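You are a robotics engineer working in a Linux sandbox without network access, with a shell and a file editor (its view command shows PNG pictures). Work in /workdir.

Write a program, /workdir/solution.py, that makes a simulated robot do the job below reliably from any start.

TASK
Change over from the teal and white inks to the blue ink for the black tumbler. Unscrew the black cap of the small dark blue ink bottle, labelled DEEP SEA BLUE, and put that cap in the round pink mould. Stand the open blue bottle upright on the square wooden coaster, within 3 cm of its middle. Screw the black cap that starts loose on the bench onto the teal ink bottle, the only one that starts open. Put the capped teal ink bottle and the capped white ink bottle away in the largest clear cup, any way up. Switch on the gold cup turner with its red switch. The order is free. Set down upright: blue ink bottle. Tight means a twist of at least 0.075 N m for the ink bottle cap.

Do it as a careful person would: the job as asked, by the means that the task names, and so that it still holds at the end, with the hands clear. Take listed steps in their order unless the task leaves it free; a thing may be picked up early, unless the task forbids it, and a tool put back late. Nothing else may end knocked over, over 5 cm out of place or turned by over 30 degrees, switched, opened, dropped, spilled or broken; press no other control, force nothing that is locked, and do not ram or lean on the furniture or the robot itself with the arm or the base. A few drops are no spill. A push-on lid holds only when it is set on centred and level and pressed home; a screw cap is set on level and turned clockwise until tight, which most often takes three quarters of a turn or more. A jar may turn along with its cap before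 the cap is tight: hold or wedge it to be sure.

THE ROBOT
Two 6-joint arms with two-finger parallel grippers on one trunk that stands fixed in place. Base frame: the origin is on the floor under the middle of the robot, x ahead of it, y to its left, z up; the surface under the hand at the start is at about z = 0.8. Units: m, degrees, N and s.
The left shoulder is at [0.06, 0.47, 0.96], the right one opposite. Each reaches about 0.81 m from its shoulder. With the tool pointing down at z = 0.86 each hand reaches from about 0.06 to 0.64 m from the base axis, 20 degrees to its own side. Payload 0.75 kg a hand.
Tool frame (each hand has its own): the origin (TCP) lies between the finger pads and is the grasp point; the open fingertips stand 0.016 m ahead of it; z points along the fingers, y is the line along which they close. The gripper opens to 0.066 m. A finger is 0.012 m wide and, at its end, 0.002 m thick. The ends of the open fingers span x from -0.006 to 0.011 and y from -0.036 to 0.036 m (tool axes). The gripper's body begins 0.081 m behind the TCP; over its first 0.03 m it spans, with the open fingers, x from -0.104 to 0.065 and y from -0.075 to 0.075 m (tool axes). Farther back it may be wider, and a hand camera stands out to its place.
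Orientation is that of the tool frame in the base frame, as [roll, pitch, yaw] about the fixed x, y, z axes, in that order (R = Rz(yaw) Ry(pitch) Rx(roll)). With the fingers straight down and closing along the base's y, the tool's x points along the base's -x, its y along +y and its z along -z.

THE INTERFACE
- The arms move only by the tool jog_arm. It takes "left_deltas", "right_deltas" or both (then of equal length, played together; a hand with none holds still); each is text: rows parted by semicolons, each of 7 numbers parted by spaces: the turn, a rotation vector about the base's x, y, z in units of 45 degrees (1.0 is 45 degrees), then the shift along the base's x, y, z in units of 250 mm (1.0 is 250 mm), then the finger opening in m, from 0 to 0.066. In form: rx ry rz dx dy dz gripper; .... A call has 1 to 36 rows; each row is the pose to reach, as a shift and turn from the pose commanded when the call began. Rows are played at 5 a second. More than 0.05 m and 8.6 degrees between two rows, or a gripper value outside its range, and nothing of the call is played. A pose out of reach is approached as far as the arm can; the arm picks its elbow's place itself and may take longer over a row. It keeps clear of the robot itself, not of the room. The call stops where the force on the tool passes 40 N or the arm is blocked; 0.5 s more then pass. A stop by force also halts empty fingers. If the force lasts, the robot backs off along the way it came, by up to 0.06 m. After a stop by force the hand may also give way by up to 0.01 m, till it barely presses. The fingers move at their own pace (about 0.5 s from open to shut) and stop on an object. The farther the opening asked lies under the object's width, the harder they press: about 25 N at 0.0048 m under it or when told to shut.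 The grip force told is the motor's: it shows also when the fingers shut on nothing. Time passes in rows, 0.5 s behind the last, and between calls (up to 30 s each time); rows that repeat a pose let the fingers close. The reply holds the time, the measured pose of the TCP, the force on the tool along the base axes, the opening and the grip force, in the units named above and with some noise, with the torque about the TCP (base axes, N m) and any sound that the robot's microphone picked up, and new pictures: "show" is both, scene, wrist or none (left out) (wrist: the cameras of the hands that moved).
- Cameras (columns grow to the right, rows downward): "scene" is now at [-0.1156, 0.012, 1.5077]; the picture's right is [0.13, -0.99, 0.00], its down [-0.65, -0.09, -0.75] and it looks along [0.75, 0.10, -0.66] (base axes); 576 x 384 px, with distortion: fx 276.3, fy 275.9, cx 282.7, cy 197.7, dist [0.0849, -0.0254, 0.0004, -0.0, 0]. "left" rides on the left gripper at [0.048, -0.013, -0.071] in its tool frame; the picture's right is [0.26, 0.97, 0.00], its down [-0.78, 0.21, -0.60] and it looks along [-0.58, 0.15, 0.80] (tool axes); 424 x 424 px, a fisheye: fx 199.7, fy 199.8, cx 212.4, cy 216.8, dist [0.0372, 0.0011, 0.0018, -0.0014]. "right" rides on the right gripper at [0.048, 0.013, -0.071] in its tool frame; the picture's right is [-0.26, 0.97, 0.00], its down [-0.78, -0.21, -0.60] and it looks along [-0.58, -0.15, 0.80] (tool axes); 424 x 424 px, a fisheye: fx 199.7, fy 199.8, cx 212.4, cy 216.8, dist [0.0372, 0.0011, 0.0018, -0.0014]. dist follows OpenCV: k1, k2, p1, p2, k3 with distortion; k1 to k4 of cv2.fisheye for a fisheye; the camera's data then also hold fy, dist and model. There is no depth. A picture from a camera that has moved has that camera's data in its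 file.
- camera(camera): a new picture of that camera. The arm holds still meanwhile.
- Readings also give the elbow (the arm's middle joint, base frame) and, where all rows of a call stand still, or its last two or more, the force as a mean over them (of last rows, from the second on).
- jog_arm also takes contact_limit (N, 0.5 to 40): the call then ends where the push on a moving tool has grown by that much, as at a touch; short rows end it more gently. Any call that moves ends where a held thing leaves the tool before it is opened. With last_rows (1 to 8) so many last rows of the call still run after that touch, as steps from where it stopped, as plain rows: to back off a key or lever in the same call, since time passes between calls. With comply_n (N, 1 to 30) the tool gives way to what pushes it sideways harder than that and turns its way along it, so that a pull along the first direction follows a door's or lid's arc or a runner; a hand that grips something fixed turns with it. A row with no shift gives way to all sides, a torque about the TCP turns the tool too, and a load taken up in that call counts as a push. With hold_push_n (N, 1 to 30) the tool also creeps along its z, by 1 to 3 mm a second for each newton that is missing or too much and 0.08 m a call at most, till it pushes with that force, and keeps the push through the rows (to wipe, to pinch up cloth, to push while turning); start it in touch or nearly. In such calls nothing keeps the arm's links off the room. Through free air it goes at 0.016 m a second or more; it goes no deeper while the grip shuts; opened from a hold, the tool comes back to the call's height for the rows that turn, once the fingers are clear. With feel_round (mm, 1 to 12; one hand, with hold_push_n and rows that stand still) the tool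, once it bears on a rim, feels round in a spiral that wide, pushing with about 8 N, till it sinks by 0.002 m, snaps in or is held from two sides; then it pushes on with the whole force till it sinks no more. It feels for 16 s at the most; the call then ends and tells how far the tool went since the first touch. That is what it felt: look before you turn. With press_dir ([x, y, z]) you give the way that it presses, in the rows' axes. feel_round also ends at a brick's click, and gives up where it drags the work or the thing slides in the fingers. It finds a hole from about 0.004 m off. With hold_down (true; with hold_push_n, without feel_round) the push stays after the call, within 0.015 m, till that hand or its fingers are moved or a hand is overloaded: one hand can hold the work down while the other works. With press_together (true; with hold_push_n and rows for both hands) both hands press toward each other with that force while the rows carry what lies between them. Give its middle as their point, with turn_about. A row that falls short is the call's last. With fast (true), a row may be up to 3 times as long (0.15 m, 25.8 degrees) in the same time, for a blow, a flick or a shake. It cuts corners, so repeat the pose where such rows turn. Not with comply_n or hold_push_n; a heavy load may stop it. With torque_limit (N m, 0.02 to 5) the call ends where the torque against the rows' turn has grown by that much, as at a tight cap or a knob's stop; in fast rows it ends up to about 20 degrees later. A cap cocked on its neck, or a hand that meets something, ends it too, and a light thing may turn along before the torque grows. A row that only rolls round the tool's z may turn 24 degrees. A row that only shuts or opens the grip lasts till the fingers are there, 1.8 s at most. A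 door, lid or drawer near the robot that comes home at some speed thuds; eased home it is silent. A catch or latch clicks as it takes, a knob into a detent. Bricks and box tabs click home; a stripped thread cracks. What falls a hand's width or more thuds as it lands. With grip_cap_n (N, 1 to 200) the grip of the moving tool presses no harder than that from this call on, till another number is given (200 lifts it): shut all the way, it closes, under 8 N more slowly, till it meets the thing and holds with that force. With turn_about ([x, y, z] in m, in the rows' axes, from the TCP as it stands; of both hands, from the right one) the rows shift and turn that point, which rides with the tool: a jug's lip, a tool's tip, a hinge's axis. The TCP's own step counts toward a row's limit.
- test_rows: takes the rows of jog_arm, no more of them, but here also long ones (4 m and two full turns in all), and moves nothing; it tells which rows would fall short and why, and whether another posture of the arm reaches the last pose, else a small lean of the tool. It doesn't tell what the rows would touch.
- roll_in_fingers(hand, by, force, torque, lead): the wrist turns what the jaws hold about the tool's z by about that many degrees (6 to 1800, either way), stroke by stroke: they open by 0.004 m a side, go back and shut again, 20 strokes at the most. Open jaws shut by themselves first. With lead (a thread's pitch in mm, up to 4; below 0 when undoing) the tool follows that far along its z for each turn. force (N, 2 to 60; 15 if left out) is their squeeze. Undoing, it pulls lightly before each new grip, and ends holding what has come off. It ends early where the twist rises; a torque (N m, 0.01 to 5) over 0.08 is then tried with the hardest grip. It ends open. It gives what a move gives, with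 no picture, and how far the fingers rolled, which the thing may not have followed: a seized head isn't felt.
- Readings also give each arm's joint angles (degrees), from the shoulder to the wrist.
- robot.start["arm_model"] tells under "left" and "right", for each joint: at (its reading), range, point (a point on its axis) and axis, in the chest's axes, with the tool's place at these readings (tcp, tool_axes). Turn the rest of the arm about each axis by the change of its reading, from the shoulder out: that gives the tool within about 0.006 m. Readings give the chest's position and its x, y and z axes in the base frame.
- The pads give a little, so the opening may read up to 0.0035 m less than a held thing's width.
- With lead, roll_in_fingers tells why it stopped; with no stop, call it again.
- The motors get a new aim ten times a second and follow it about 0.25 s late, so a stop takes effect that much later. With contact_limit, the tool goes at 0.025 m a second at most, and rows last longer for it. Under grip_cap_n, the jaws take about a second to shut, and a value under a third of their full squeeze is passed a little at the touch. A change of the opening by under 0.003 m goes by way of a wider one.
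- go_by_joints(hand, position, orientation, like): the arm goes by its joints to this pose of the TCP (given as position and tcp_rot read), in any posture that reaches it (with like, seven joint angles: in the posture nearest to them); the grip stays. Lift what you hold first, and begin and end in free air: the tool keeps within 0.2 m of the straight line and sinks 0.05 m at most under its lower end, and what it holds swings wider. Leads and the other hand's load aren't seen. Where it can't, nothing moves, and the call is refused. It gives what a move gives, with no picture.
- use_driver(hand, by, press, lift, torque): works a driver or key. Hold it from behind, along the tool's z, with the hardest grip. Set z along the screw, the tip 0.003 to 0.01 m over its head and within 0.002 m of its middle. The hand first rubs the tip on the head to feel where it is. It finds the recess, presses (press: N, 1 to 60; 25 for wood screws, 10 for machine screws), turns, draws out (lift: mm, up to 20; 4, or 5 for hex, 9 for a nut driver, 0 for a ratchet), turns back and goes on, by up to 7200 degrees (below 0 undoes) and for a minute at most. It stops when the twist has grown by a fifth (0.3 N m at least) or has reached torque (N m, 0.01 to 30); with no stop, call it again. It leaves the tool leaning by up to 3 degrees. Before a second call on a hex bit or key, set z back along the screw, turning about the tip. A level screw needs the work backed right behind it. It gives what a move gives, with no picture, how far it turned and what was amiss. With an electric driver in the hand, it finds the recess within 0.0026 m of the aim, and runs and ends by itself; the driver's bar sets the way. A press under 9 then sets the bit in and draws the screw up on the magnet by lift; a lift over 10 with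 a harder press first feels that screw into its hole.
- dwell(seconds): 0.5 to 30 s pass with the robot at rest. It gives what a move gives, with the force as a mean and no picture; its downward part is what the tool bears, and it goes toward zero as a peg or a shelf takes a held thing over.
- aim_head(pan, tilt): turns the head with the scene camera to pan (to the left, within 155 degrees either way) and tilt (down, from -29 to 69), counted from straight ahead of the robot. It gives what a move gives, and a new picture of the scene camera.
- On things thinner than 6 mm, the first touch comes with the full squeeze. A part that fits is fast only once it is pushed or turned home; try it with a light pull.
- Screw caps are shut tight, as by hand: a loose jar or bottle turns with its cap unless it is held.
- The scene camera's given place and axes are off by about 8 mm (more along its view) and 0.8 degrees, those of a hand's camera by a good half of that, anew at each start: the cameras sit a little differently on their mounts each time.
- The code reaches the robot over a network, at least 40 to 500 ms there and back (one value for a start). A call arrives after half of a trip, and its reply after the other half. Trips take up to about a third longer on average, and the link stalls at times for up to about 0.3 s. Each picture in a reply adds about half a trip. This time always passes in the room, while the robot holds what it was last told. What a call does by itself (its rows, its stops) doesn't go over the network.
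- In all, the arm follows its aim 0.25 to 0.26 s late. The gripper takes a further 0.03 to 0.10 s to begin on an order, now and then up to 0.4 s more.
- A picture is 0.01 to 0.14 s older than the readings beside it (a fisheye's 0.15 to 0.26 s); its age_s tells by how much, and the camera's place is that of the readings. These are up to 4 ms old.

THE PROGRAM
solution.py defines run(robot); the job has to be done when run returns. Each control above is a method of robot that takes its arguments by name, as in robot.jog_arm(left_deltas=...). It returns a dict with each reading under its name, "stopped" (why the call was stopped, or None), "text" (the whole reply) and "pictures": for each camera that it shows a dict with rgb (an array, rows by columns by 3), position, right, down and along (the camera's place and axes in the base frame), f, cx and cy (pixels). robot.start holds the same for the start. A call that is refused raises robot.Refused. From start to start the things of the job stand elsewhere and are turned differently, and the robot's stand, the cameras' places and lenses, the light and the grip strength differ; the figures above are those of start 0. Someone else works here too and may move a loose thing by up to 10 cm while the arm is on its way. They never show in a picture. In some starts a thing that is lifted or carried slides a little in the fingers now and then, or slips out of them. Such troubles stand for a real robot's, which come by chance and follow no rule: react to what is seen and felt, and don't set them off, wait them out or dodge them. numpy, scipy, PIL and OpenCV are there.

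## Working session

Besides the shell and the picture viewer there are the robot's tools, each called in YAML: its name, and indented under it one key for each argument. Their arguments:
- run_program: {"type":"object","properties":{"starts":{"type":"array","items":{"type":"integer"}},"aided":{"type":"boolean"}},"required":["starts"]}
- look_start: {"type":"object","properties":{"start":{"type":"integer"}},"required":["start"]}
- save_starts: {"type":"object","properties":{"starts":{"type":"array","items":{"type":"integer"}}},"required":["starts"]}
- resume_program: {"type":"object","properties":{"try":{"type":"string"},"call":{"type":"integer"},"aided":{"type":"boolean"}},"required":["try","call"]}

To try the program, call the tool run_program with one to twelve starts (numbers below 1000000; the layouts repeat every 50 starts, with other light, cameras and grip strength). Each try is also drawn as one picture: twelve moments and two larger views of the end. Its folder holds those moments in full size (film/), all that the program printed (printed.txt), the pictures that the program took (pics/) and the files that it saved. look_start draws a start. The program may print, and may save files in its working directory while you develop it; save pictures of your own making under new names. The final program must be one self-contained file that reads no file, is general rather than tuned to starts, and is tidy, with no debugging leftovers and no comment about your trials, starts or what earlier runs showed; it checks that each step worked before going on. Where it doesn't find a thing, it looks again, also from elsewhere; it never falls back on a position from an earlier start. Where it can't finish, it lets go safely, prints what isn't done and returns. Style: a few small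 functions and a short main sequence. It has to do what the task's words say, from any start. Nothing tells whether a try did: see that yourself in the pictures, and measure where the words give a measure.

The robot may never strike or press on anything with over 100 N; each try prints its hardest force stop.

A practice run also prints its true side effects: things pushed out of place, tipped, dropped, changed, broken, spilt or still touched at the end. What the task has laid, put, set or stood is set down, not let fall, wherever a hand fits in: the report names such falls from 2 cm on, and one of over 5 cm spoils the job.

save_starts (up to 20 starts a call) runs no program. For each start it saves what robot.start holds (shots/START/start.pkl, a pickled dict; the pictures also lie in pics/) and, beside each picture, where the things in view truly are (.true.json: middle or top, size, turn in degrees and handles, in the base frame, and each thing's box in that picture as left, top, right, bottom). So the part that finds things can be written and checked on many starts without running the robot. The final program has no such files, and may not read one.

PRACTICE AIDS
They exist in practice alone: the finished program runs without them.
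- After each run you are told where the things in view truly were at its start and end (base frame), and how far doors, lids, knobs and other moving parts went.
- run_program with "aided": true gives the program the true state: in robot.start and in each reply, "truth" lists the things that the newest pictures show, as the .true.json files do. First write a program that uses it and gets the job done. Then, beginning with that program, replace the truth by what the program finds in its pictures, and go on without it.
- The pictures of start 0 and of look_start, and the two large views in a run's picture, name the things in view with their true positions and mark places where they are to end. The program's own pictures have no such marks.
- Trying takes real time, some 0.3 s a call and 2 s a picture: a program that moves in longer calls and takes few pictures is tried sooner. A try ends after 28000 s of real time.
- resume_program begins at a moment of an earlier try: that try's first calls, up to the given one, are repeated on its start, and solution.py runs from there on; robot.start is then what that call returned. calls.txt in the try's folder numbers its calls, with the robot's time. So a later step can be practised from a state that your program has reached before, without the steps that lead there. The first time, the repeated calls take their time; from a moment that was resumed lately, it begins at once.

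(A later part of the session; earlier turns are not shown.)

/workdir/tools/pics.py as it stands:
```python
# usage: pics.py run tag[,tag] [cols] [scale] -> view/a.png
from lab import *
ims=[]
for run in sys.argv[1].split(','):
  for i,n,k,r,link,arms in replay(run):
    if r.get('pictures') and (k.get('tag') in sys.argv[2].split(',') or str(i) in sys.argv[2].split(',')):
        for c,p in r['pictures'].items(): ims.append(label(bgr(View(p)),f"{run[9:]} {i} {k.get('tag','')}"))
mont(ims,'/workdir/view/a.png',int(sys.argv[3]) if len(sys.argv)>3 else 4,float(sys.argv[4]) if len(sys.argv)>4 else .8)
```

run_program:
  starts: [1,3,5]
  aided: true

```text
start 1: the program ran to its end; ended at 569 s after 365 calls; force stops 0; side effects: ink deep sea blue was dropped, not set down; ink deep sea blue/cap was dropped, not set down; ink teal/cap was dropped, not set down; picture: runs/026_start1/film.png
truly, at the start (base frame, m): blue ink bottle middle [0.3, -0.1, 0.843], turned -90.0 degrees; coaster mould middle [0.306, -0.224, 0.807], turned 2.0 degrees; wooden coaster middle [0.448, -0.167, 0.806], turned 90.0 degrees; teal ink bottle middle [0.362, -0.01, 0.843], turned 66.0 degrees; large mixing cup middle [0.413, 0.185, 0.845], turned 74.0 degrees; white ink bottle middle [0.3, 0.25, 0.843], turned -90.0 degrees; turner switch middle [0.65, 0.254, 0.941], turned to -12.0 degrees (shut -12.0, open 12.0); ink bottle cap middle [0.3, 0.25, 0.873], turned -90.0 degrees; ink bottle cap middle [0.32, 0.13, 0.817], turned -90.0 degrees; ink bottle cap middle [0.596, -0.479, 0.873], turned -91.0 degrees; ink bottle cap middle [0.596, -0.429, 0.873], turned -69.0 degrees; ink bottle cap middle [0.597, -0.373, 0.873], turned -89.0 degrees; mixing cup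 middle [0.515, 0.37, 0.833], turned -94.0 degrees; ink bottle cap middle [0.3, -0.1, 0.873], turned -90.0 degrees; yellow ink bottle middle [0.596, -0.479, 0.843], turned -91.0 degrees; orange ink bottle middle [0.596, -0.429, 0.843], turned -69.0 degrees
truly, at the end (base frame, m): blue ink bottle middle [0.475, -0.278, 0.843], turned -67.0 degrees; coaster mould middle [0.306, -0.224, 0.807], turned 2.0 degrees; wooden coaster middle [0.448, -0.167, 0.806], turned 90.0 degrees; teal ink bottle middle [0.362, -0.01, 0.843], turned 66.0 degrees; large mixing cup middle [0.414, 0.174, 0.845], turned 70.0 degrees; white ink bottle middle [0.409, 0.317, 0.843], turned -141.0 degrees; turner switch middle [0.65, 0.254, 0.941], turned to -12.0 degrees (shut -12.0, open 12.0); ink bottle cap middle [0.409, 0.317, 0.873], turned -141.0 degrees; ink bottle cap middle [0.475, -0.278, 0.873], turned -67.0 degrees; mixing cup middle [0.525, 0.455, 0.833], turned -108.0 degrees; mixing cup middle [0.515, 0.37, 0.833], turned -94.0 degrees; ink bottle cap middle [0.596, -0.479, 0.873], turned -91.0 degrees; ink bottle cap middle [0.596, -0.429, 0.873], turned -69.0 degrees; sponge middle [0.52, 0.61, 0.816]; ink bottle cap middle [0.597, -0.373, 0.873], turned -89.0 degrees; yellow ink bottle middle [0.596, -0.479, 0.843], turned -91.0 degrees
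truly, parts that move: turner switch turns from -12 (shut) to 12 (open) degrees: -12 at the start, -12 to -12 on the way, -12 at the end; drive socket turns from 0 (shut) to 360 (open) degrees: 0 at the start, 0 to 0 on the way, 0 at the end
step: test drop
step: test drop
step: test drop

start 3: the program ran to its end; ended at 589 s after 381 calls; force stops 0; side effects: ink deep sea blue tipped; ink deep sea blue was dropped, not set down; ink white/cap was dropped, not set down; ink teal/cap was dropped, not set down; ink deep sea blue/cap was dropped, not set down; blue ink bottle was let fall 16 cm into its place; picture: runs/026_start3/film.png
truly, at the start (base frame, m): blue ink bottle middle [0.35, -0.15, 0.843], turned -90.0 degrees; coaster mould middle [0.309, -0.4, 0.807], turned 133.0 degrees; wooden coaster middle [0.483, -0.348, 0.806], turned -8.0 degrees; teal ink bottle middle [0.489, 0.069, 0.843], turned -15.0 degrees; large mixing cup middle [0.453, 0.271, 0.845], turned 179.0 degrees; white ink bottle middle [0.35, 0.2, 0.843], turned -90.0 degrees; turner switch middle [0.7, 0.204, 0.941], turned to -12.0 degrees (shut -12.0, open 12.0); ink bottle cap middle [0.35, 0.2, 0.873], turned -90.0 degrees; ink bottle cap middle [0.37, 0.08, 0.817], turned -90.0 degrees; ink bottle cap middle [0.35, -0.15, 0.873], turned -90.0 degrees
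truly, at the end (base frame, m): blue ink bottle middle [0.343, -0.188, 0.814], turned 135.0 degrees; coaster mould middle [0.309, -0.4, 0.807], turned 133.0 degrees; wooden coaster middle [0.483, -0.348, 0.806], turned -8.0 degrees; teal ink bottle middle [0.489, 0.069, 0.843], turned -15.0 degrees; large mixing cup middle [0.453, 0.271, 0.845], turned 179.0 degrees; white ink bottle middle [0.412, 0.139, 0.843], turned 149.0 degrees; turner switch middle [0.7, 0.204, 0.941], turned to -12.0 degrees (shut -12.0, open 12.0); mixing cup middle [0.575, 0.405, 0.833], turned -108.0 degrees; ink bottle cap middle [0.322, -0.209, 0.813], turned 135.0 degrees; sponge middle [0.57, 0.56, 0.816]; mixing cup middle [0.565, 0.32, 0.833], turned -94.0 degrees; ink bottle cap middle [0.646, -0.479, 0.873], turned -69.0 degrees; ink bottle cap middle [0.412, 0.139, 0.873], turned 149.0 degrees; ink bottle cap middle [0.647, -0.423, 0.873], turned -89.0 degrees; ink bottle cap middle [0.646, -0.529, 0.873], turned -91.0 degrees; used cup middle [0.55, 0.675, 0.833], turned -110.0 degrees
truly, parts that move: turner switch turns from -12 (shut) to 12 (open) degrees: -12 at the start, -12 to -12 on the way, -12 at the end; drive socket turns from 0 (shut) to 360 (open) degrees: 0 at the start, 0 to 0 on the way, 0 at the end
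step: test drop
step: test drop
step: it is no longer where it was seen
step: it is no longer where it was seen
step: it is no longer where it was seen
step: it is no longer where it was seen
step: test drop

start 5: the program ran to its end; ended at 648 s after 389 calls; force stops 0; side effects: ink deep sea blue/cap was dropped, not set down; ink deep sea blue was dropped, not set down; picture: runs/026_start5/film.png
truly, at the start (base frame, m): blue ink bottle middle [0.3, -0.15, 0.843], turned -90.0 degrees; coaster mould middle [0.281, -0.427, 0.807], turned -15.0 degrees; wooden coaster middle [0.338, -0.241, 0.806], turned -87.0 degrees; teal ink bottle middle [0.424, -0.134, 0.843], turned 148.0 degrees; large mixing cup middle [0.33, 0.274, 0.845], turned 4.0 degrees; white ink bottle middle [0.3, 0.2, 0.843], turned -90.0 degrees; turner switch middle [0.65, 0.204, 0.941], turned to -12.0 degrees (shut -12.0, open 12.0); ink bottle cap middle [0.3, -0.15, 0.873], turned -90.0 degrees; ink bottle cap middle [0.3, 0.2, 0.873], turned -90.0 degrees; ink bottle cap middle [0.32, 0.08, 0.817], turned -90.0 degrees
truly, at the end (base frame, m): blue ink bottle middle [0.262, -0.102, 0.843], turned 68.0 degrees; coaster mould middle [0.281, -0.427, 0.807], turned -15.0 degrees; wooden coaster middle [0.338, -0.241, 0.806], turned -87.0 degrees; teal ink bottle middle [0.424, -0.134, 0.843], turned 148.0 degrees; large mixing cup middle [0.33, 0.274, 0.845], turned 4.0 degrees; white ink bottle middle [0.232, 0.212, 0.814], turned 37.0 degrees; turner switch middle [0.65, 0.204, 0.941], turned to -12.0 degrees (shut -12.0, open 12.0); mixing cup middle [0.525, 0.405, 0.833], turned -108.0 degrees; sponge middle [0.52, 0.56, 0.816]; ink bottle cap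 middle [0.596, -0.479, 0.873], turned -69.0 degrees; mixing cup middle [0.515, 0.32, 0.833], turned -94.0 degrees; ink bottle cap middle [0.597, -0.423, 0.873], turned -89.0 degrees; ink bottle cap middle [0.596, -0.529, 0.873], turned -91.0 degrees; ink bottle cap middle [0.213, 0.235, 0.813], turned 37.0 degrees; used cup middle [0.5, 0.675, 0.833], turned -110.0 degrees; orange ink bottle middle [0.596, -0.479, 0.843], turned -69.0 degrees
truly, parts that move: turner switch turns from -12 (shut) to 12 (open) degrees: -12 at the start, -12 to -12 on the way, -12 at the end; drive socket turns from 0 (shut) to 360 (open) degrees: 0 at the start, 0 to 0 on the way, 0 at the end
step: test drop
step: test drop
step: test drop
step: it is no longer where it was seen
step: it is no longer where it was seen
step: it is no longer where it was seen
step: it is no longer where it was seen
```

```bash
cd /workdir; for s in 1 3 5; do echo "#### $s"; grep -vE "touch|search|calib" runs/026_start$s/debug.txt | cut -c1-200; done
```

```text
#### 1
[3 2s] ===== step
[14 19s] locate [0.3153 0.1258 0.8004] seen lean [-4.7  1.   0. ] score 1.0 mark 1.0 body 0.77 cap ('true', [4.7, 4.2])
[17 24s]   track drift [ 1.4 -2.5  3.2] off [-1.6  2.9 48.6] 0.98
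[19 26s]   track drift [-0.4 -0.4 -0.1] off [-0.5 -0.  30.1] 0.92
[21 28s]   track drift [ 0.3 -0.1  0.2] off [-0.5  0.1 23.1] 0.82
[23 30s]   track drift [-0.3 -0.1 -0.1] off [ 0.1  0.3 17.1] 0.76
[24 31s] take cap roll -140 width 0.0204 foot [ 2.8  0.  17.1] force 33.3
[25 31s] taken | tcp [0.317 0.126 0.82 ] roll -135 w 0.0204 Fz -0.9 Mz 0.04 | cap [0.32, 0.13, 0.817] tilt 0
[31 44s] SOUND heard thud
[32 45s] TROUBLE test drop
[33 45s] then | tcp [0.367 0.15  0.974] roll 38 w 0.0002 Fz -1.2 Mz 0.02 |
[34 45s] then | tcp [ 0.3   -0.47   1.158] roll -0 w 0.0662 Fz -0.9 Mz 0.01 |
[35 45s] ===== step
[39 52s] strays [[0.325, 0.271, 0.8], [0.329, -0.1, 0.8], [0.427, 0.043, 0.8]]
[44 64s] lying [0.4343 0.0255 0.8038] 299 roll -169 1.0 0.82
[48 72s] lying [0.4351 0.0243 0.8025] 301 roll -170 0.95 0.78
[50 74s] lying [0.4353 0.0242 0.8024] 300 roll -170 0.95 0.79
[53 80s]   track drift [ 0.1  4.7 -0.1] off [-0.1 -6.2 53. ] 0.73
[55 82s]   track drift [0.6 2.  0.8] off [-1.6 -2.  24.6] 0.72
[57 83s]   track drift [-0.2 -0.1 -0.3] off [ 0.3 -0.6 23.1] 0.71
[59 85s]   track drift [-0.  -0.   0.3] off [-0.   0.2 21.8] 0.71
[60 87s] take cap roll -170.0 width 0.0208 foot [ 1.9  0.  21.8] force 33.0
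[61 87s] taken | tcp [0.435 0.033 0.824] roll -169 w 0.0208 Fz 4.4 Mz -0.04 | cap [0.444, 0.029, 0.809] tilt 104
[61 87s] spot [0.27   0.06   0.8031]
[76 116s] slanted [ 0.6  2.5 -6.5] | tcp [0.271 0.056 0.829] roll -1 w 0.0195 Fz 12.4 Mz 0.02 | cap [0.265, 0.073, 0.809] tilt 106
[82 127s] stood up | tcp [0.262 0.074 0.834] roll 174 w 0.0194 Fz 6.7 Mz 0.03 | cap [0.266, 0.065, 0.838] tilt 24
[92 144s] left | tcp [0.26  0.081 0.961] roll 175 w 0.032 Fz 2.5 Mz 0.04 | cap [0.264, 0.124, 0.809] tilt 105
[112 178s] locate [0.2533 0.0998 0.8028] seen lean [ 0.5 -1.1  0. ] score 0.65 mark 0.82 body 0.93 cap ('true', [10.7, 24.2])
[115 184s]   track drift [3.1 4.4 3.2] off [-2.2 -3.9 48.7] 0.62
[117 186s]   track drift [0.9 1.2 0. ] off [-0.2 -1.5 30.3] 0.59
[119 187s]   track drift [0.2 0.4 0.3] off [-0.3 -1.4 22.8] 0.54
[121 189s]   track drift [ 0.1  0.1 -0. ] off [-0.8  0.2 19.2] 0.53
[122 191s] take cap roll -160 width 0.0201 foot [ 2.9 -0.  19.1] force 33.4
[123 191s] taken | tcp [0.257 0.109 0.826] roll -161 w 0.0201 Fz 1.6 Mz 0.03 | cap [0.263, 0.124, 0.813] tilt 106
[123 191s] RETAKEN! cap
[128 200s] ===== step
[144 227s] locate [ 0.3034 -0.1042  0.7961] seen lean [-2.7  0.5 -0. ] score 0.76 mark 0.85 body 0.98 dark ('true', [-3.4, 4.2])
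[147 231s]   track drift [-0.9  0.8 -1.2] off [  0.9  -3.8 107.9] 0.73
[149 233s]   track drift [ 0.2 -0.2  0.1] off [-0.4  1.2 87.3] 0.82
[151 234s]   track drift [-0.4 -0.3 -0.1] off [-1.  -1.8 79.1] 0.81
[153 236s]   track drift [-0.1  0.3  0.5] off [ 0.4 -2.  74. ] 0.84
[155 238s]   track drift [-0.1 -0.2 -0.2] off [-0.3 -3.1 73.7] 0.84
[157 240s]   track drift [0.2 0.2 0.1] off [-0.5 -2.5 74.7] 0.85
[158 242s] take dark roll 130 width 0.0208 foot [ 5.7  0.  74.7] force 32.6
[159 242s] taken | tcp [ 0.303 -0.108  0.875] roll 131 w 0.0208 Fz 0.7 Mz 0.01 | blue  [0.299, -0.1, 0.844] tilt 1 yaw -90 cap [0, 0, 30] tilt 1 rel 0
[165 253s] SOUND heard thud
[166 255s] TROUBLE test drop
[167 255s] then | tcp [0.301 0.47  1.115] roll -0 w 0.0333 Fz 0.4 Mz 0.0 |
[168 255s] then | tcp [ 0.337 -0.115  1.024] roll 68 w 0.0001 Fz 2.2 Mz 0.04 |
[169 255s] ===== step
[171 258s] strays [[0.323, 0.273, 0.8], [0.337, -0.062, 0.8]]
[176 269s] lying [ 0.3653 -0.0598  0.7975] 62 roll 170 0.82 0.7
[180 278s] lying [ 0.3678 -0.0564  0.7957] 62 roll 170 0.95 0.89
[182 280s] lying [ 0.368 -0.057  0.796] 62 roll 170 0.96 0.88
[185 285s]   track drift [-1.1  2.2 -0.6] off [ 1.7 -1.9 52.2] 0.89
[187 287s]   track drift [-0.3  0.6  0.3] off [ 0.9 -1.6 30.3] 0.86
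[189 289s]   track drift [0.6 0.4 0.3] off [-1.3 -0.5 22. ] 0.8
[191 291s]   track drift [-0.2 -0.1  0. ] off [ 0.6  0.8 20. ] 0.84
[192 293s] take dark roll 170.0 width 0.0253 foot [ 1.3 -0.  20. ] force 33.1
[193 293s] taken | tcp [ 0.367 -0.056  0.816] roll 170 w 0.0253 Fz 3.3 Mz 0.02 | blue  [0.371, -0.042, 0.813] tilt 91 yaw -33 cap [17, 25, 0] tilt 91 rel 0
[193 293s] spot [ 0.47  -0.28   0.796]
[207 321s] slanted [-0.1 -0.2  0.1] | tcp [ 0.471 -0.28   0.818] roll -2 w 0.0267 Fz 0.9 Mz 0.02 | blue  [0.464, -0.284, 0.814] tilt 91 yaw 108 cap [-29, -8, -1] tilt 91 rel 0
[213 333s] stood up | tcp [ 0.463 -0.281  0.831] roll 173 w 0.0263 Fz 9.5 Mz 0.1 | blue  [0.472, -0.28, 0.843] tilt 1 yaw -67 cap [0, 0, 30] tilt 1 rel 0
[220 345s] left | tcp [ 0.462 -0.28   0.93 ] roll 172 w 0.0395 Fz -3.6 Mz 0.01 | blue  [0.472, -0.279, 0.843] tilt 0 yaw -67 cap [0, 0, 30] tilt 0 rel 0
[235 370s] locate [ 0.4721 -0.284   0.7951] seen lean [ 0.5  0.3 -0. ] score 0.63 mark 0.67 body 0.88 dark ('true', [-0.1, 5.0])
[238 373s]   track drift [-0.1  2.2  0.5] off [ -1.   -1.3 108.8] 0.67
[240 376s]   track drift [0.5 0.8 1.1] off [ 0.1 -0.9 84.4] 0.71
[242 378s]   track drift [ 0.1  0.6 -0. ] off [-0.3 -0.3 76.8] 0.75
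[244 379s]   track drift [-0.2 -0.2  0.8] off [ 0.3  0.2 74.1] 0.76
[245 381s] take dark roll 130 width 0.0208 foot [ 2.5 -0.  74.1] force 33.0
[246 381s] taken | tcp [ 0.473 -0.282  0.873] roll 129 w 0.0208 Fz 1.8 Mz 0.02 | blue  [0.473, -0.279, 0.843] tilt 0 yaw -66 cap [0, 0, 30] tilt 0 rel 359
[246 381s] RETAKEN! dark
[251 390s] ===== step
[262 409s] locate [0.2963 0.2436 0.7997] seen lean [-3.2  0.4 -0. ] score 0.9 mark 0.98 body 0.27 white ('true', [3.7, 6.4])
[265 413s]   track drift [ 1.   0.9 -3.7] off [ -1.7   0.1 113.4] 0.95
[267 415s]   track drift [ 0.5  0.3 -0.4] off [ 0.2  0.6 86.9] 0.96
[269 417s]   track drift [-0.1  0.  -0.2] off [ 0.1  0.7 77.1] 0.97
[271 419s]   track drift [ 0.1  0.1 -0.1] off [ 0.5 -0.  73.8] 0.96
[272 420s] take white roll 90 width 0.0206 foot [ 2.1 -0.  73.8] force 33.2
[273 420s] taken | tcp [0.296 0.244 0.876] roll 94 w 0.0206 Fz 0.5 Mz 0.01 | white [0.3, 0.25, 0.843] tilt 1 yaw -90 cap [0, 0, 30] tilt 1 rel 0
[280 434s] TROUBLE test drop
[281 434s] then | tcp [0.344 0.265 0.96 ] roll -79 w 0.0 Fz 0.8 Mz -0.08 |
[282 434s] then | tcp [ 0.301 -0.47   1.115] roll 0 w 0.0334 Fz 0.3 Mz -0.06 |
[283 434s] ===== step
[287 441s] strays [[0.436, 0.268, 0.8]]
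[292 451s] lying [0.4206 0.2649 0.8029] 337 roll 170 0.83 0.93
[296 460s] lying [0.4225 0.2638 0.8011] 338 roll 170 0.82 0.92
[298 462s] lying [0.4226 0.264  0.8011] 338 roll 170 0.81 0.93
[301 467s]   track drift [-0.3  5.1 -0.1] off [ 1.  -5.8 52.7] 0.92
[303 470s]   track drift [0.6 1.1 0.4] off [ 0.6 -2.2 29.3] 0.85
[305 472s]   track drift [-0.7  1.  -0.1] off [ 0.  -0.7 21.8] 0.85
[307 473s]   track drift [ 0.1 -0.1  0.1] off [ 0.5  0.1 19.1] 0.81
[308 475s] take white roll 170.0 width 0.026 foot [ 2.   0.  19.1] force 33.3
[309 475s] taken | tcp [0.421 0.272 0.821] roll 171 w 0.026 Fz 2.0 Mz -0.08 | white [0.433, 0.272, 0.814] tilt 91 yaw -115 cap [27, -12, -1] tilt 91 rel 0
[309 475s] spot [0.41   0.32   0.8014]
[322 500s] slanted [-0.3  1.1 -1.7] | tcp [0.411 0.318 0.826] roll -0 w 0.0266 Fz 5.7 Mz 0.08 | white [0.399, 0.318, 0.814] tilt 92 yaw 65 cap [-27, 13, -2] tilt 92 rel 0
[328 513s] stood up | tcp [0.407 0.324 0.838] roll 174 w 0.0266 Fz 15.1 Mz 0.13 | white [0.412, 0.316, 0.844] tilt 6 yaw -141 cap [3, 1, 30] tilt 6 rel 0
[334 523s] left | tcp [0.408 0.326 0.931] roll 174 w 0.0397 Fz 1.6 Mz -0.04 | white [0.408, 0.317, 0.843] tilt 0 yaw -141 cap [0, 0, 30] tilt 0 rel 0
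[345 542s] locate [0.4073 0.3131 0.7989] seen lean [-3.2 -0.7 -0. ] score 0.93 mark 0.99 body 0.27 white ('true', [0.7, 3.9])
[348 546s]   track drift [0.7 1.4 0.4] off [ -1.5  -1.2 108.1] 0.94
[350 548s]   track drift [ 0.2  0.2 -0.2] off [-1.  -0.6 86.2] 0.96
[352 550s]   track drift [-0.2  0.2 -0. ] off [-0.   0.4 78.8] 0.97
[354 552s]   track drift [0.1 0.4 0.2] off [ 0.9 -0.3 72.8] 1.0
[355 554s] take white roll 90 width 0.0206 foot [ 2.5 -0.  72.8] force 33.1
[356 554s] taken | tcp [0.408 0.313 0.875] roll 93 w 0.0206 Fz 3.0 Mz -0.08 | white [0.409, 0.317, 0.843] tilt 1 yaw -141 cap [1, -1, 30] tilt 1 rel 0
[356 554s] RETAKEN! white
#### 3
[3 2s] ===== step
[11 16s] locate [0.374  0.0837 0.7891] seen lean [0.3 0.5 0. ] score 0.95 mark 1.0 body 0.94 cap ('true', [-4.0, -3.7])
[14 21s]   track drift [-1.  -2.8 -1.8] off [ 1.6  2.4 54.5] 0.94
[16 23s]   track drift [-0.7  0.3 -0.2] off [-0.4  0.4 30.6] 0.87
[18 25s]   track drift [-0.7 -0.  -0.3] off [-0.1  0.6 21.9] 0.85
[20 27s]   track drift [-0.1 -0.4  0.1] off [-0.3  0.4 18.3] 0.84
[21 28s] take cap roll -160 width 0.0206 foot [ 3.  -0.  18.3] force 26.9
[22 28s] taken | tcp [0.371 0.083 0.816] roll -160 w 0.0206 Fz -0.1 Mz -0.02 | cap [0.369, 0.08, 0.817] tilt 0
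[28 41s] SOUND heard thud
[29 43s] TROUBLE test drop
[30 43s] then | tcp [0.396 0.073 0.963] roll 20 w 0.0 Fz 0.9 Mz -0.01 |
[31 43s] then | tcp [ 0.3   -0.47   1.158] roll 0 w 0.0659 Fz 0.9 Mz -0.02 |
[32 43s] ===== step
[36 50s] strays [[0.386, -0.16, 0.8], [0.384, 0.218, 0.8], [0.496, -0.037, 0.8]]
[41 60s] lying [0.3921 0.1345 0.7978] 244 roll -109 0.63 0.47
[48 76s] lying [ 0.5033 -0.0449  0.7986] 328 roll -104 1.0 0.82
[53 86s] lying [ 0.5085 -0.0449  0.7982] 330 roll -107 0.94 0.71
[56 89s] lying [ 0.5088 -0.046   0.7985] 330 roll -107 0.93 0.76
[59 95s]   track drift [-5.   4.6 -4. ] off [ 5.6 -4.3 54.6] 0.81
[61 97s]   track drift [-1.2  1.9  1. ] off [ 0.3 -3.5 25.6] 0.7
[63 99s]   track drift [-0.1  0.2  0.3] off [-1. -1. 23.] 0.74
[65 100s]   track drift [ 0.2  0.2 -0. ] off [-1.1 -0.9 23. ] 0.73
[66 102s] take cap roll -106.76070226275374 width 0.0203 foot [ 1.8  0.  22.8] force 27.1
[67 102s] taken | tcp [ 0.499 -0.038  0.819] roll -106 w 0.0203 Fz 1.0 Mz 0.02 | cap [0.511, -0.045, 0.811] tilt 105
[67 102s] spot [ 0.47   -0.16    0.7958]
[83 132s] slanted [ 0.1 -0.3 -2.5] | tcp [ 0.468 -0.161  0.817] roll -1 w 0.0201 Fz 1.8 Mz 0.05 | cap [0.468, -0.18, 0.811] tilt 105
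[89 145s] stood up | tcp [ 0.466 -0.164  0.813] roll 173 w 0.0201 Fz 13.3 Mz -0.01 | cap [0.477, -0.172, 0.824] tilt 16
[95 157s] left | tcp [ 0.469 -0.165  0.933] roll 162 w 0.0335 Fz 3.2 Mz -0.02 | cap [0.474, -0.18, 0.817] tilt 0
[111 183s] locate [ 0.4744 -0.1748  0.7905] seen lean [-4.9 -2.5 -0. ] score 0.94 mark 1.0 body 0.89 cap ('true', [-0.4, -5.2])
[114 188s]   track drift [-0.3 -2.6  3.1] off [-0.8  2.8 48.3] 0.86
[116 190s]   track drift [ 0.2 -0.6  0.6] off [ 0.  -0.3 29.4] 0.77
[118 192s]   track drift [ 0.  -0.1  0.2] off [-0.2  0.5 22.7] 0.77
[120 193s]   track drift [-0.  -0.1 -0.2] off [ 1.   0.3 18.6] 0.72
[121 195s] take cap roll 0 width 0.0203 foot [ 3.5  0.  18.6] force 26.7
[122 195s] taken | tcp [ 0.477 -0.176  0.818] roll 4 w 0.0203 Fz 0.0 Mz 0.04 | cap [0.475, -0.18, 0.818] tilt 0
[122 195s] relay right 0.0 [ 0.4744 -0.1748  0.7958] [0.33   0.02   0.7958] True
[133 215s] relayed | tcp [0.332 0.024 0.929] roll 6 w 0.0333 Fz -1.7 Mz -0.03 | cap [0.331, 0.02, 0.817] tilt 0
[141 230s] locate [0.3345 0.0246 0.7882] seen lean [0.  0.5 0. ] score 0.99 mark 1.0 body 0.91 cap ('true', [-3.5, -4.6])
[144 235s]   track drift [-1.  -3.  -1.1] off [ 1.2  3.1 52.6] 0.94
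[146 237s]   track drift [-0.6 -0.1  0.5] off [ 0.6  0.4 30.3] 0.83
[148 238s]   track drift [ 0.3 -0.6 -0.2] off [-0.5 -0.1 22.6] 0.81
[150 240s]   track drift [-0.7  0.5  0.1] off [ 0.6 -1.  18. ] 0.8
[151 242s] take cap roll -160 width 0.02 foot [ 1.4  0.  17.9] force 27.0
[152 242s] taken | tcp [0.333 0.023 0.815] roll -160 w 0.02 Fz -0.7 Mz 0.01 | cap [0.331, 0.02, 0.817] tilt 0
[152 242s] RETAKEN! cap
[157 251s] ===== step
[169 272s] locate [ 0.3521 -0.1502  0.7944] seen lean [-3.2 -2.6  0. ] score 0.85 mark 0.86 body 0.98 dark ('true', [-2.1, 0.2])
[172 276s]   track drift [ 0.5  3.  -0.9] off [ -0.1  -2.4 111.1] 0.67
[174 278s]   track drift [-0.3  0.3  0.8] off [ 0.4 -1.3 85.6] 0.77
[176 279s]   track drift [-0.   0.3 -0. ] off [-0.2 -0.9 78.2] 0.79
[178 281s]   track drift [ 0.1  0.  -0.1] off [-0.1 -0.7 75. ] 0.81
[179 283s] take dark roll 130 width 0.0205 foot [ 3.1  0.  75. ] force 26.6
[180 283s] taken | tcp [ 0.353 -0.15   0.874] roll 134 w 0.0205 Fz 2.1 Mz -0.06 | blue  [0.35, -0.15, 0.843] tilt 0 yaw -90 cap [0, 0, 30] tilt 0 rel 0
[187 297s] TROUBLE test drop
[188 297s] then | tcp [0.301 0.47  1.116] roll -0 w 0.0332 Fz 0.9 Mz 0.03 |
[189 297s] then | tcp [ 0.401 -0.164  1.016] roll -11 w 0.0001 Fz 0.1 Mz -0.06 |
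[190 297s] ===== step
[192 300s] strays [[0.321, -0.2, 0.8], [0.384, 0.218, 0.8], [0.344, -0.166, 0.8]]
[197 310s] lying [ 0.3571 -0.1874  0.7969] 223 roll 0 0.98 0.92
[200 315s] lying [ 0.3571 -0.1875  0.7961] 223 roll 0 0.97 0.91
[202 317s] lying [ 0.3569 -0.188   0.7961] 223 roll 0 0.96 0.9
[205 322s]   track drift [ 1.8  0.2 -0.6] off [-1.3 -0.5 53.8] 0.31
[205 322s] TROUBLE it is no longer where it was seen
[206 322s] then | tcp [0.301 0.47  1.116] roll -0 w 0.0332 Fz 0.7 Mz -0.01 |
[207 322s] then | tcp [ 0.359 -0.187  0.849] roll 0 w 0.0443 Fz 0.4 Mz -0.07 | blue  [0.343, -0.188, 0.814] tilt 91 yaw 135 cap [-21, -21, -1] tilt 91 rel 0
[208 322s] ===== step
[212 330s] strays [[0.386, 0.224, 0.8], [0.324, -0.199, 0.8], [0.347, -0.165, 0.8]]
[217 339s] lying [ 0.3566 -0.1875  0.797 ] 224 roll 0 0.96 0.9
[220 345s] lying [ 0.3564 -0.1878  0.7962] 224 roll 0 0.95 0.9
[222 347s] lying [ 0.3567 -0.1877  0.7962] 223 roll 0 0.97 0.91
[225 352s]   track drift [ 1.8 -0.4 -0.5] off [-2.4 -0.2 52.5] 0.32
[225 352s] TROUBLE it is no longer where it was seen
[226 352s] then | tcp [0.3   0.47  1.117] roll -0 w 0.0332 Fz 0.6 Mz 0.0 |
[227 352s] then | tcp [ 0.358 -0.187  0.848] roll 0 w 0.0441 Fz -1.4 Mz 0.02 | blue  [0.343, -0.188, 0.814] tilt 91 yaw 135 cap [-21, -21, -1] tilt 91 rel 0
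[228 352s] ===== step
[232 359s] strays [[0.322, -0.199, 0.8], [0.383, 0.22, 0.8], [0.345, -0.169, 0.8]]
[237 369s] lying [ 0.3569 -0.1875  0.7967] 223 roll 0 0.96 0.9
[240 375s] lying [ 0.3567 -0.1877  0.7962] 223 roll 0 0.96 0.9
[242 377s] lying [ 0.3569 -0.1876  0.7961] 223 roll 0 0.97 0.9
[245 382s]   track drift [ 1.8 -0.3 -0.8] off [-2.2  0.2 53. ] 0.31
[245 382s] TROUBLE it is no longer where it was seen
[246 382s] then | tcp [0.3   0.47  1.117] roll 0 w 0.0332 Fz 0.1 Mz 0.0 |
[247 382s] then | tcp [ 0.358 -0.186  0.848] roll -0 w 0.0442 Fz 0.2 Mz 0.05 | blue  [0.343, -0.188, 0.814] tilt 91 yaw 135 cap [-21, -21, -1] tilt 91 rel 0
[248 382s] ===== step
[252 390s] strays [[0.388, 0.222, 0.8], [0.323, -0.197, 0.8], [0.348, -0.168, 0.8]]
[257 400s] lying [ 0.3569 -0.1877  0.7972] 223 roll 0 0.96 0.9
[260 405s] lying [ 0.3568 -0.1876  0.7964] 223 roll 0 0.97 0.9
[262 407s] lying [ 0.3569 -0.1876  0.7963] 223 roll 0 0.97 0.91
[265 412s]   track drift [ 1.8 -0.1 -0.3] off [-1.8 -0.2 52.7] 0.29
[265 412s] TROUBLE it is no longer where it was seen
[266 412s] then | tcp [0.3   0.47  1.117] roll 0 w 0.0332 Fz -1.0 Mz 0.0 |
[267 412s] then | tcp [ 0.359 -0.186  0.849] roll 0 w 0.0439 Fz 0.7 Mz -0.02 | blue  [0.343, -0.188, 0.814] tilt 91 yaw 135 cap [-21, -21, -1] tilt 91 rel 0
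[268 412s] ===== step
[279 431s] locate [0.3521 0.2015 0.7941] seen lean [ 1.7 -0.2 -0. ] score 0.82 mark 0.99 body 0.21 white ('true', [-2.1, -1.5])
[282 435s]   track drift [0.1 1.  0. ] off [  1.4  -2.2 110.7] 0.95
[284 437s]   track drift [-0.1  0.3  0.7] off [ 0.3 -0.1 86.1] 0.96
[286 439s]   track drift [-0.1  0.2  0.1] off [-0.  -0.1 78.1] 0.95
[288 441s]   track drift [-0.1 -0.2 -0. ] off [-0.8 -0.  74.4] 0.97
[289 442s] take white roll 90 width 0.0204 foot [ 2.8  0.  74.4] force 26.8
[290 442s] taken | tcp [0.35  0.2   0.872] roll 88 w 0.0204 Fz -0.1 Mz -0.03 | white [0.35, 0.2, 0.843] tilt 1 yaw -90 cap [1, 0, 30] tilt 1 rel 0
[296 453s] SOUND heard thud
[297 455s] TROUBLE test drop
[298 455s] then | tcp [0.393 0.209 1.012] roll 138 w 0.0 Fz 1.4 Mz 0.01 |
[299 455s] then | tcp [ 0.301 -0.47   1.115] roll 0 w 0.0439 Fz 0.1 Mz 0.05 |
[300 455s] ===== step
[302 459s] strays [[0.525, 0.126, 0.8]]
[307 470s] lying [0.5009 0.1452 0.796 ] 326 roll 170 0.84 0.83
[311 479s] lying [0.5066 0.1443 0.7944] 327 roll 170 0.97 0.89
[313 480s] lying [0.5065 0.1437 0.7945] 327 roll 170 0.97 0.9
[316 486s]   track drift [-1.5 -0.7  1.5] off [ 2.4  1.  50.1] 0.88
[318 488s]   track drift [-0.6 -0.6  1.2] off [-0.9 -0.1 28.2] 0.88
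[320 490s]   track drift [-0.1 -0.2 -0.7] off [-0.  -0.3 21.1] 0.86
[322 491s]   track drift [-0.2  0.3  0. ] off [ 0.4 -0.7 18.8] 0.86
[323 493s] take white roll 170.0 width 0.0245 foot [ 1.8 -0.  18.8] force 26.7
[324 493s] taken | tcp [0.503 0.143 0.815] roll 170 w 0.0245 Fz 3.2 Mz 0.01 | white [0.512, 0.136, 0.814] tilt 92 yaw -106 cap [26, -14, -1] tilt 92 rel 0
[324 493s] spot [0.41   0.14   0.7966]
[338 520s] slanted [ 0.   0.8 -0.1] | tcp [0.409 0.14  0.819] roll -1 w 0.0264 Fz 1.2 Mz 0.06 | white [0.404, 0.146, 0.814] tilt 92 yaw 61 cap [-22, 20, -1] tilt 92 rel 0
[344 533s] stood up | tcp [0.406 0.144 0.833] roll 174 w 0.0265 Fz 10.6 Mz 0.09 | white [0.414, 0.14, 0.844] tilt 3 yaw 148 cap [1, 1, 30] tilt 3 rel 0
[350 543s] left | tcp [0.406 0.144 0.931] roll 175 w 0.0397 Fz -3.9 Mz -0.02 | white [0.412, 0.139, 0.843] tilt 0 yaw 148 cap [0, 0, 30] tilt 0 rel 0
[361 563s] locate [0.4143 0.1397 0.7933] seen lean [ 2. -0. -0.] score 0.8 mark 0.97 body 0.16 white ('true', [-2.3, -0.7])
[364 566s]   track drift [-0.3  1.3  0.6] off [  0.1  -1.4 110.3] 0.92
[366 569s]   track drift [-0.1  0.3  0.2] off [-0.1  0.5 85.4] 0.93
[368 570s]   track drift [-0.1 -0.2  0.1] off [ 0.2  0.1 78.5] 0.94
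[370 572s]   track drift [ 0.1 -0.   0.4] off [-0.5  0.9 72.2] 0.93
[371 574s] take white roll 90 width 0.0203 foot [ 2.1  0.  72.2] force 27.1
[372 574s] taken | tcp [0.412 0.14  0.87 ] roll 89 w 0.0203 Fz 1.6 Mz 0.05 | white [0.412, 0.139, 0.843] tilt 0 yaw 149 cap [-1, 0, 30] tilt 1 rel 0
[372 574s] RETAKEN! white
#### 5
[4 4s] ===== step
[15 22s] locate [0.3205 0.0848 0.7969] seen lean [-1.8  4.8  0. ] score 0.99 mark 1.0 body 0.8 cap ('true', [-0.5, -4.8])
[18 28s]   track drift [ 0.7 -3.6  3.5] off [-1.5  3.9 48.4] 0.98
[20 30s]   track drift [ 0.1  0.6 -0.5] off [-1.6 -0.5 29.3] 0.93
[22 31s]   track drift [ 0.2  0.2 -0.3] off [ 1.4 -0.8 23.2] 0.92
[24 33s]   track drift [-0.3 -0.1 -0.2] off [-0.3  0.3 18.4] 0.86
[25 35s] take cap roll -160 width 0.021 foot [ 2.8 -0.  18.4] force 33.0
[26 35s] taken | tcp [0.32  0.084 0.822] roll -155 w 0.021 Fz 0.3 Mz -0.03 | cap [0.32, 0.08, 0.818] tilt 0
[33 50s] TROUBLE test drop
[34 50s] then | tcp [0.333 0.064 0.918] roll 111 w 0.0 Fz -4.9 Mz 0.03 |
[35 50s] then | tcp [ 0.301 -0.47   1.114] roll -0 w 0.0657 Fz 1.2 Mz 0.01 | in mould [0.281, -0.427, 0.807]
[36 50s] ===== step
[40 58s] strays [[0.347, 0.218, 0.8], [0.345, -0.167, 0.8], [0.398, -0.065, 0.8]]
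[44 67s] lying [ 0.3892 -0.0659  0.7996] 134 roll 96 1.0 1.0
[47 72s] lying [ 0.3891 -0.0628  0.7989] 131 roll 100 0.94 0.73
[50 75s] lying [ 0.3888 -0.0622  0.7987] 131 roll 101 0.97 0.76
[53 80s]   track drift [ 4.1 -4.5 -1.4] off [-4.   5.1 55.3] 0.75
[55 83s]   track drift [ 1.  -1.   0.6] off [-0.3  0.4 28.3] 0.69
[57 85s]   track drift [ 0.3 -0.5  0.3] off [-0.5  0.8 20.9] 0.69
[59 87s]   track drift [0.4 0.3 0.2] off [-1.  -0.2 18.8] 0.7
[60 88s] take cap roll 100.53300741448584 width 0.0175 foot [ 2.   0.  18.8] force 32.9
[61 88s] taken | tcp [ 0.396 -0.07   0.817] roll 99 w 0.0175 Fz 1.6 Mz -0.03 | cap [0.389, -0.059, 0.816] tilt 106
[61 88s] spot [0.27   0.     0.7985]
[76 118s] slanted [-0.5 -0.5 -2.7] | tcp [ 0.27  -0.001  0.82 ] roll 2 w 0.0171 Fz -0.1 Mz -0.08 | cap [0.257, -0.018, 0.81] tilt 108
[82 130s] stood up | tcp [ 0.268 -0.004  0.816] roll 175 w 0.0171 Fz 13.9 Mz -0.05 | cap [0.261, 0.008, 0.836] tilt 20
[88 141s] left | tcp [ 0.273 -0.006  0.928] roll 173 w 0.03 Fz -1.1 Mz 0.0 | cap [0.264, -0.003, 0.817] tilt 0
[103 168s] locate [0.2637 0.0017 0.7976] seen lean [-1.   4.2  0. ] score 0.99 mark 1.0 body 0.85 cap ('true', [0.3, -4.7])
[106 173s]   track drift [ 0.8 -2.5 -0.4] off [-1.1  1.6 53.1] 1.0
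[108 175s]   track drift [ 0.8  0.2 -0.3] off [-0.1 -0.6 29.8] 0.99
[110 177s]   track drift [-0.   0.3 -0.1] off [ 1.1 -0.7 24.4] 0.97
[112 179s]   track drift [ 0.3 -0.8  0.7] off [-0.7  0.7 19.4] 0.93
[113 181s] take cap roll -160 width 0.0208 foot [ 3.2 -0.  19.4] force 32.8
[114 181s] taken | tcp [0.265 0.001 0.822] roll -156 w 0.0208 Fz 1.4 Mz -0.05 | cap [0.264, -0.004, 0.817] tilt 0
[114 181s] RETAKEN! cap
[119 191s] ===== step
[131 212s] locate [ 0.2966 -0.1493  0.7971] seen lean [1.8 1.7 0. ] score 0.88 mark 0.94 body 0.95 dark ('true', [3.4, -0.7])
[134 216s]   track drift [0.7 1.  1.1] off [ -0.6  -2.3 109. ] 0.68
[136 218s]   track drift [ 0.1 -1.4 -0.8] off [-0.6  0.1 88.4] 0.67
[138 220s]   track drift [-0.1  1.6  2.1] off [-0.2 -1.2 76.4] 0.76
[140 222s]   track drift [0.  0.2 0.4] off [-0.5  0.7 74.9] 0.76
[141 224s] take dark roll 130 width 0.0206 foot [ 1.4  0.  74.9] force 33.3
[142 224s] taken | tcp [ 0.298 -0.15   0.876] roll 127 w 0.0206 Fz 1.6 Mz -0.03 | blue  [0.3, -0.15, 0.843] tilt 1 yaw -90 cap [0, 0, 30] tilt 1 rel 0
[148 236s] SOUND heard thud
[149 238s] TROUBLE test drop
[150 238s] then | tcp [0.301 0.47  1.115] roll -0 w 0.0337 Fz 0.2 Mz 0.03 |
[151 238s] then | tcp [ 0.309 -0.177  0.992] roll -128 w 0.0001 Fz -1.9 Mz 0.03 |
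[152 238s] ===== step
[154 242s] strays [[0.242, -0.056, 0.8]]
[159 253s] lying [ 0.2452 -0.0373  0.7999] 44 roll -157 0.79 0.81
[163 261s] lying [ 0.2492 -0.0339  0.7986] 45 roll -158 0.93 0.89
[165 263s] lying [ 0.2494 -0.0335  0.7983] 45 roll -158 0.91 0.87
[168 269s]   track drift [ 3.  -3.1  0. ] off [-2.4  2.2 53.5] 0.87
[170 271s]   track drift [ 0.9 -0.5  0.1] off [-0.6  1.3 29.8] 0.74
[172 273s]   track drift [ 0.5 -0.2  0.2] off [-0.6  0.1 22.5] 0.77
[174 275s]   track drift [-0.   0.  -0.1] off [ 0.5  1.1 19.2] 0.75
[175 276s] take dark roll -158.34445012174152 width 0.0253 foot [ 1.3  0.  19.2] force 32.9
[176 276s] taken | tcp [ 0.252 -0.039  0.818] roll -159 w 0.0253 Fz 0.4 Mz -0.03 | blue  [0.263, -0.03, 0.814] tilt 92 yaw -46 cap [-2, 29, 3] tilt 0 rel 197
[176 276s] spot [ 0.27   -0.1     0.7986]
[190 304s] slanted [-0.4 -0.3  0.2] | tcp [ 0.271 -0.099  0.821] roll -1 w 0.0265 Fz 0.5 Mz 0.08 | blue  [0.26, -0.104, 0.814] tilt 92 yaw 18 cap [-14, -27, -1] tilt 92 rel 0
[196 316s] stood up | tcp [ 0.265 -0.106  0.835] roll 173 w 0.0265 Fz 11.0 Mz -0.06 | blue  [0.261, -0.095, 0.844] tilt 6 yaw 68 cap [-2, 3, 30] tilt 6 rel 0
[204 330s] left | tcp [ 0.261 -0.115  0.931] roll 173 w 0.0394 Fz -2.9 Mz -0.03 | blue  [0.262, -0.102, 0.843] tilt 0 yaw 68 cap [0, 0, 30] tilt 0 rel 0
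[217 354s] locate [ 0.2588 -0.1011  0.7972] seen lean [1.2 2.5 0. ] score 0.82 mark 0.86 body 0.95 dark ('true', [3.2, -0.9])
[220 358s]   track drift [0.4 0.5 0.6] off [  1.3   0.2 109.9] 0.65
[222 360s]   track drift [-0.5 -0.7  0.1] off [-0.4  1.4 86.1] 0.67
[224 362s]   track drift [-0.   1.3  1.5] off [-0.9 -1.9 77.2] 0.71
[226 364s]   track drift [-0.1 -0.   0.4] off [ 0.6  0.1 72.7] 0.76
[227 366s] take dark roll 130 width 0.0206 foot [ 2.9 -0.  72.7] force 32.9
[228 366s] taken | tcp [ 0.26  -0.102  0.874] roll 127 w 0.0206 Fz -0.5 Mz 0.03 | blue  [0.262, -0.102, 0.843] tilt 1 yaw 68 cap [0, 0, 30] tilt 1 rel 0
[228 366s] RETAKEN! dark
[233 375s] ===== step
[245 396s] locate [0.2964 0.2024 0.7981] seen lean [-1.9  2.7 -0.1] score 0.84 mark 0.99 body 0.18 white ('true', [3.6, -2.4])
[248 400s]   track drift [ 1.3 -0.5 -1.9] off [ -0.6  -0.3 114. ] 0.95
[250 402s]   track drift [0.9 0.7 0.2] off [-0.8 -0.9 86.7] 0.99
[252 404s]   track drift [0.1 0.3 0.1] off [-1.8  0.2 78.5] 1.0
[254 406s]   track drift [0.1 0.6 0.1] off [-0.1 -0.7 75.1] 0.98
[255 408s] take white roll 70 width 0.0206 foot [ 3.  -0.  75.1] force 33.4
[256 408s] taken | tcp [0.298 0.201 0.876] roll 74 w 0.0206 Fz 3.1 Mz -0.06 | white [0.3, 0.2, 0.843] tilt 0 yaw -90 cap [0, 0, 30] tilt 0 rel 0
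[263 421s] TROUBLE test drop
[264 421s] then | tcp [0.313 0.218 0.996] roll 9 w 0.0002 Fz -2.6 Mz 0.0 |
[265 421s] then | tcp [ 0.302 -0.47   1.115] roll 0 w 0.0338 Fz -0.3 Mz -0.02 | in mould [0.281, -0.427, 0.807]
[266 421s] ===== step
[268 425s] strays [[0.301, -0.113, 0.8]]
[273 436s] lying [ 0.2245 -0.1187  0.8015] 41 roll -156 0.56 0.39
[282 455s] lying [0.2267 0.2021 0.8007] 126 roll -5 0.69 0.76
[286 463s] lying [0.2269 0.2035 0.7989] 127 roll -5 0.8 0.9
[288 465s] lying [0.2271 0.2035 0.7989] 127 roll -5 0.83 0.91
[291 470s]   track drift [ 1.  -1.4 -1.5] off [-0.8  1.7 54.6] 0.32
[291 470s] TROUBLE it is no longer where it was seen
[292 470s] then | tcp [0.229 0.202 0.852] roll -5 w 0.0439 Fz 1.7 Mz 0.01 | white [0.232, 0.212, 0.814] tilt 91 yaw 37 cap [-19, 23, -1] tilt 91 rel 0
[293 470s] then | tcp [ 0.302 -0.469  1.114] roll 0 w 0.0655 Fz 0.5 Mz -0.01 | in mould [0.281, -0.427, 0.807]
[294 470s] ===== step
[298 479s] strays [[0.303, -0.112, 0.8], [0.528, 0.415, 0.8]]
[303 489s] lying [0.5806 0.4734 0.8009] 85 roll 95 0.58 0.38
[310 506s] lying [ 0.2991 -0.0591  0.8012] 140 roll 100 0.56 0.45
[317 522s] lying [0.2275 0.2021 0.8012] 127 roll -5 0.63 0.8
[321 531s] lying [0.2273 0.2035 0.7987] 127 roll -5 0.82 0.91
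[323 533s] lying [0.2271 0.2031 0.7988] 127 roll -5 0.84 0.92
[326 539s]   track drift [ 1.  -1.3 -1.3] off [-1.3  2.7 53.6] 0.3
[326 539s] TROUBLE it is no longer where it was seen
[327 539s] then | tcp [0.228 0.202 0.851] roll -5 w 0.0437 Fz -1.8 Mz -0.04 | white [0.232, 0.212, 0.814] tilt 91 yaw 37 cap [-19, 23, -1] tilt 91 rel 0
[328 539s] then | tcp [ 0.302 -0.47   1.114] roll -0 w 0.0655 Fz 1.6 Mz 0.0 | in mould [0.281, -0.427, 0.807]
[329 539s] ===== step
[333 547s] strays [[0.3, -0.113, 0.8]]
[337 556s] lying [ 0.255  -0.069   0.8011] 57 roll -170 0.55 0.44
[345 574s] lying [0.2268 0.2022 0.8003] 126 roll -5 0.65 0.78
[349 582s] lying [0.227  0.2034 0.7988] 127 roll -5 0.82 0.92
[351 584s] lying [0.2268 0.2035 0.7988] 127 roll -5 0.86 0.91
[354 589s]   track drift [ 1.1 -1.5 -1.6] off [-2.4 -0.9 56. ] 0.32
[354 589s] TROUBLE it is no longer where it was seen
[355 589s] then | tcp [0.227 0.199 0.853] roll -5 w 0.0441 Fz 1.8 Mz 0.03 | white [0.232, 0.212, 0.814] tilt 91 yaw 37 cap [-19, 23, -1] tilt 91 rel 0
[356 589s] then | tcp [ 0.302 -0.47   1.115] roll -0 w 0.0655 Fz 1.1 Mz 0.02 | in mould [0.281, -0.427, 0.807]
[357 589s] ===== step
[361 598s] strays [[0.302, -0.114, 0.8]]
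[365 607s] lying [ 0.372  -0.1149  0.8012] 329 roll -100 0.54 0.38
[373 624s] lying [0.2261 0.203  0.7998] 126 roll -5 0.67 0.75
[377 632s] lying [0.2269 0.2034 0.7987] 127 roll -5 0.83 0.91
[379 634s] lying [0.2268 0.2035 0.7991] 127 roll -5 0.84 0.92
[382 640s]   track drift [ 1.3 -1.3 -1.2] off [-2.2  0.9 53.3] 0.29
[382 640s] TROUBLE it is no longer where it was seen
[383 640s] then | tcp [0.227 0.201 0.851] roll -5 w 0.044 Fz 0.5 Mz 0.03 | white [0.232, 0.212, 0.814] tilt 91 yaw 37 cap [-19, 23, -1] tilt 91 rel 0
[384 640s] then | tcp [ 0.302 -0.469  1.114] roll -0 w 0.0655 Fz 0.5 Mz 0.04 | in mould [0.281, -0.427, 0.807]
```

```bash
cd /workdir/tools; cat lab.py; python3 pics.py 026_start3 202,205,316,318 4 1; cp ../view/a.png ../view/b.png;  python3 pics.py 026_start5 288,291,168,170 4 1; python3 -c "
import cv2,numpy as np
cv2.imwrite('../view/a.png',np.vstack([cv2.imread('../view/b.png'),cv2.imread('../view/a.png')]))"
```

```text
import sys,pickle,glob
sys.path.insert(0,'/workdir/tools')
from mont import mont
import os
exec(''.join(open('/workdir/dev/'+f).read() for f in ('core.py','see.py','find.py')))
np.set_printoptions(precision=4,suppress=True,linewidth=200)
def mm(v): return np.round(np.asarray(v)*1000,1)
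class Fake:
    def __init__(s,start): s.now=dict(start)
def replay(run):
    """yields (i,name,args,reply,link,arms)"""
    L=pickle.load(open(f'/workdir/runs/{run}/log.pkl','rb')); link=Fake(L[0][2]); arms={h:Arm(link,h) for h in('left','right')}
    for i,(n,k,r) in enumerate(L):
        link.now.update(r); yield i,n,k,r,link,arms
def bgr(v,gamma=0.8): return (255*(np.clip(v.rgb[:,:,::-1],0,255)/255.)**gamma).astype(np.uint8)
def draw(v,shape,p,R,half=45,k=4,centre=None,gamma=0.7):
    P,n=outline(v,shape,p,R); uv=v.project(p+P@R.T); d,w=edges(v,uv,n,2)
    c=np.clip(np.round((uv.min(0)+uv.max(0))/2 if centre is None else centre),0,600).astype(int)
    hx,hy=np.broadcast_to(half,2)
    im=cv2.copyMakeBorder(bgr(v,gamma),400,800,400,800,0)[c[1]+400-hy:c[1]+400+hy,c[0]+400-hx:c[0]+400+hx]
    im=cv2.resize(im,None,fx=k,fy=k,interpolation=cv2.INTER_CUBIC)
    for u,a,b in zip(uv,d,w):
        q=((u-c+[hx,hy]+.5)*k-.5); cv2.circle(im,tuple(int(round(x)) for x in q),1,(0,255,0) if abs(a)<1 and b>.4 else (0,0,255),-1)
    return im
def label(im,t): cv2.putText(im,str(t),(4,14),0,.5,(0,255,255)); return im
def handview(arm,r):
    v=View(r['pictures'][arm.hand]); v.position,v.axes=arm.p+arm.R@arm.mount,arm.leaning(arm.p)@v.axes; return v
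def calib(arm,view):
    shape=finger_shape(WIDE); px,sc=match(view,shape,arm.p,arm.R,20)
    p,_,score=fit([view],shape,slide([view],arm.p,px,arm.R.T[:2]),arm.R,0.01,0.01,(10,8,6,4,3,2,2))
    arm.mount=arm.mount+(arm.p-p)@arm.R
```

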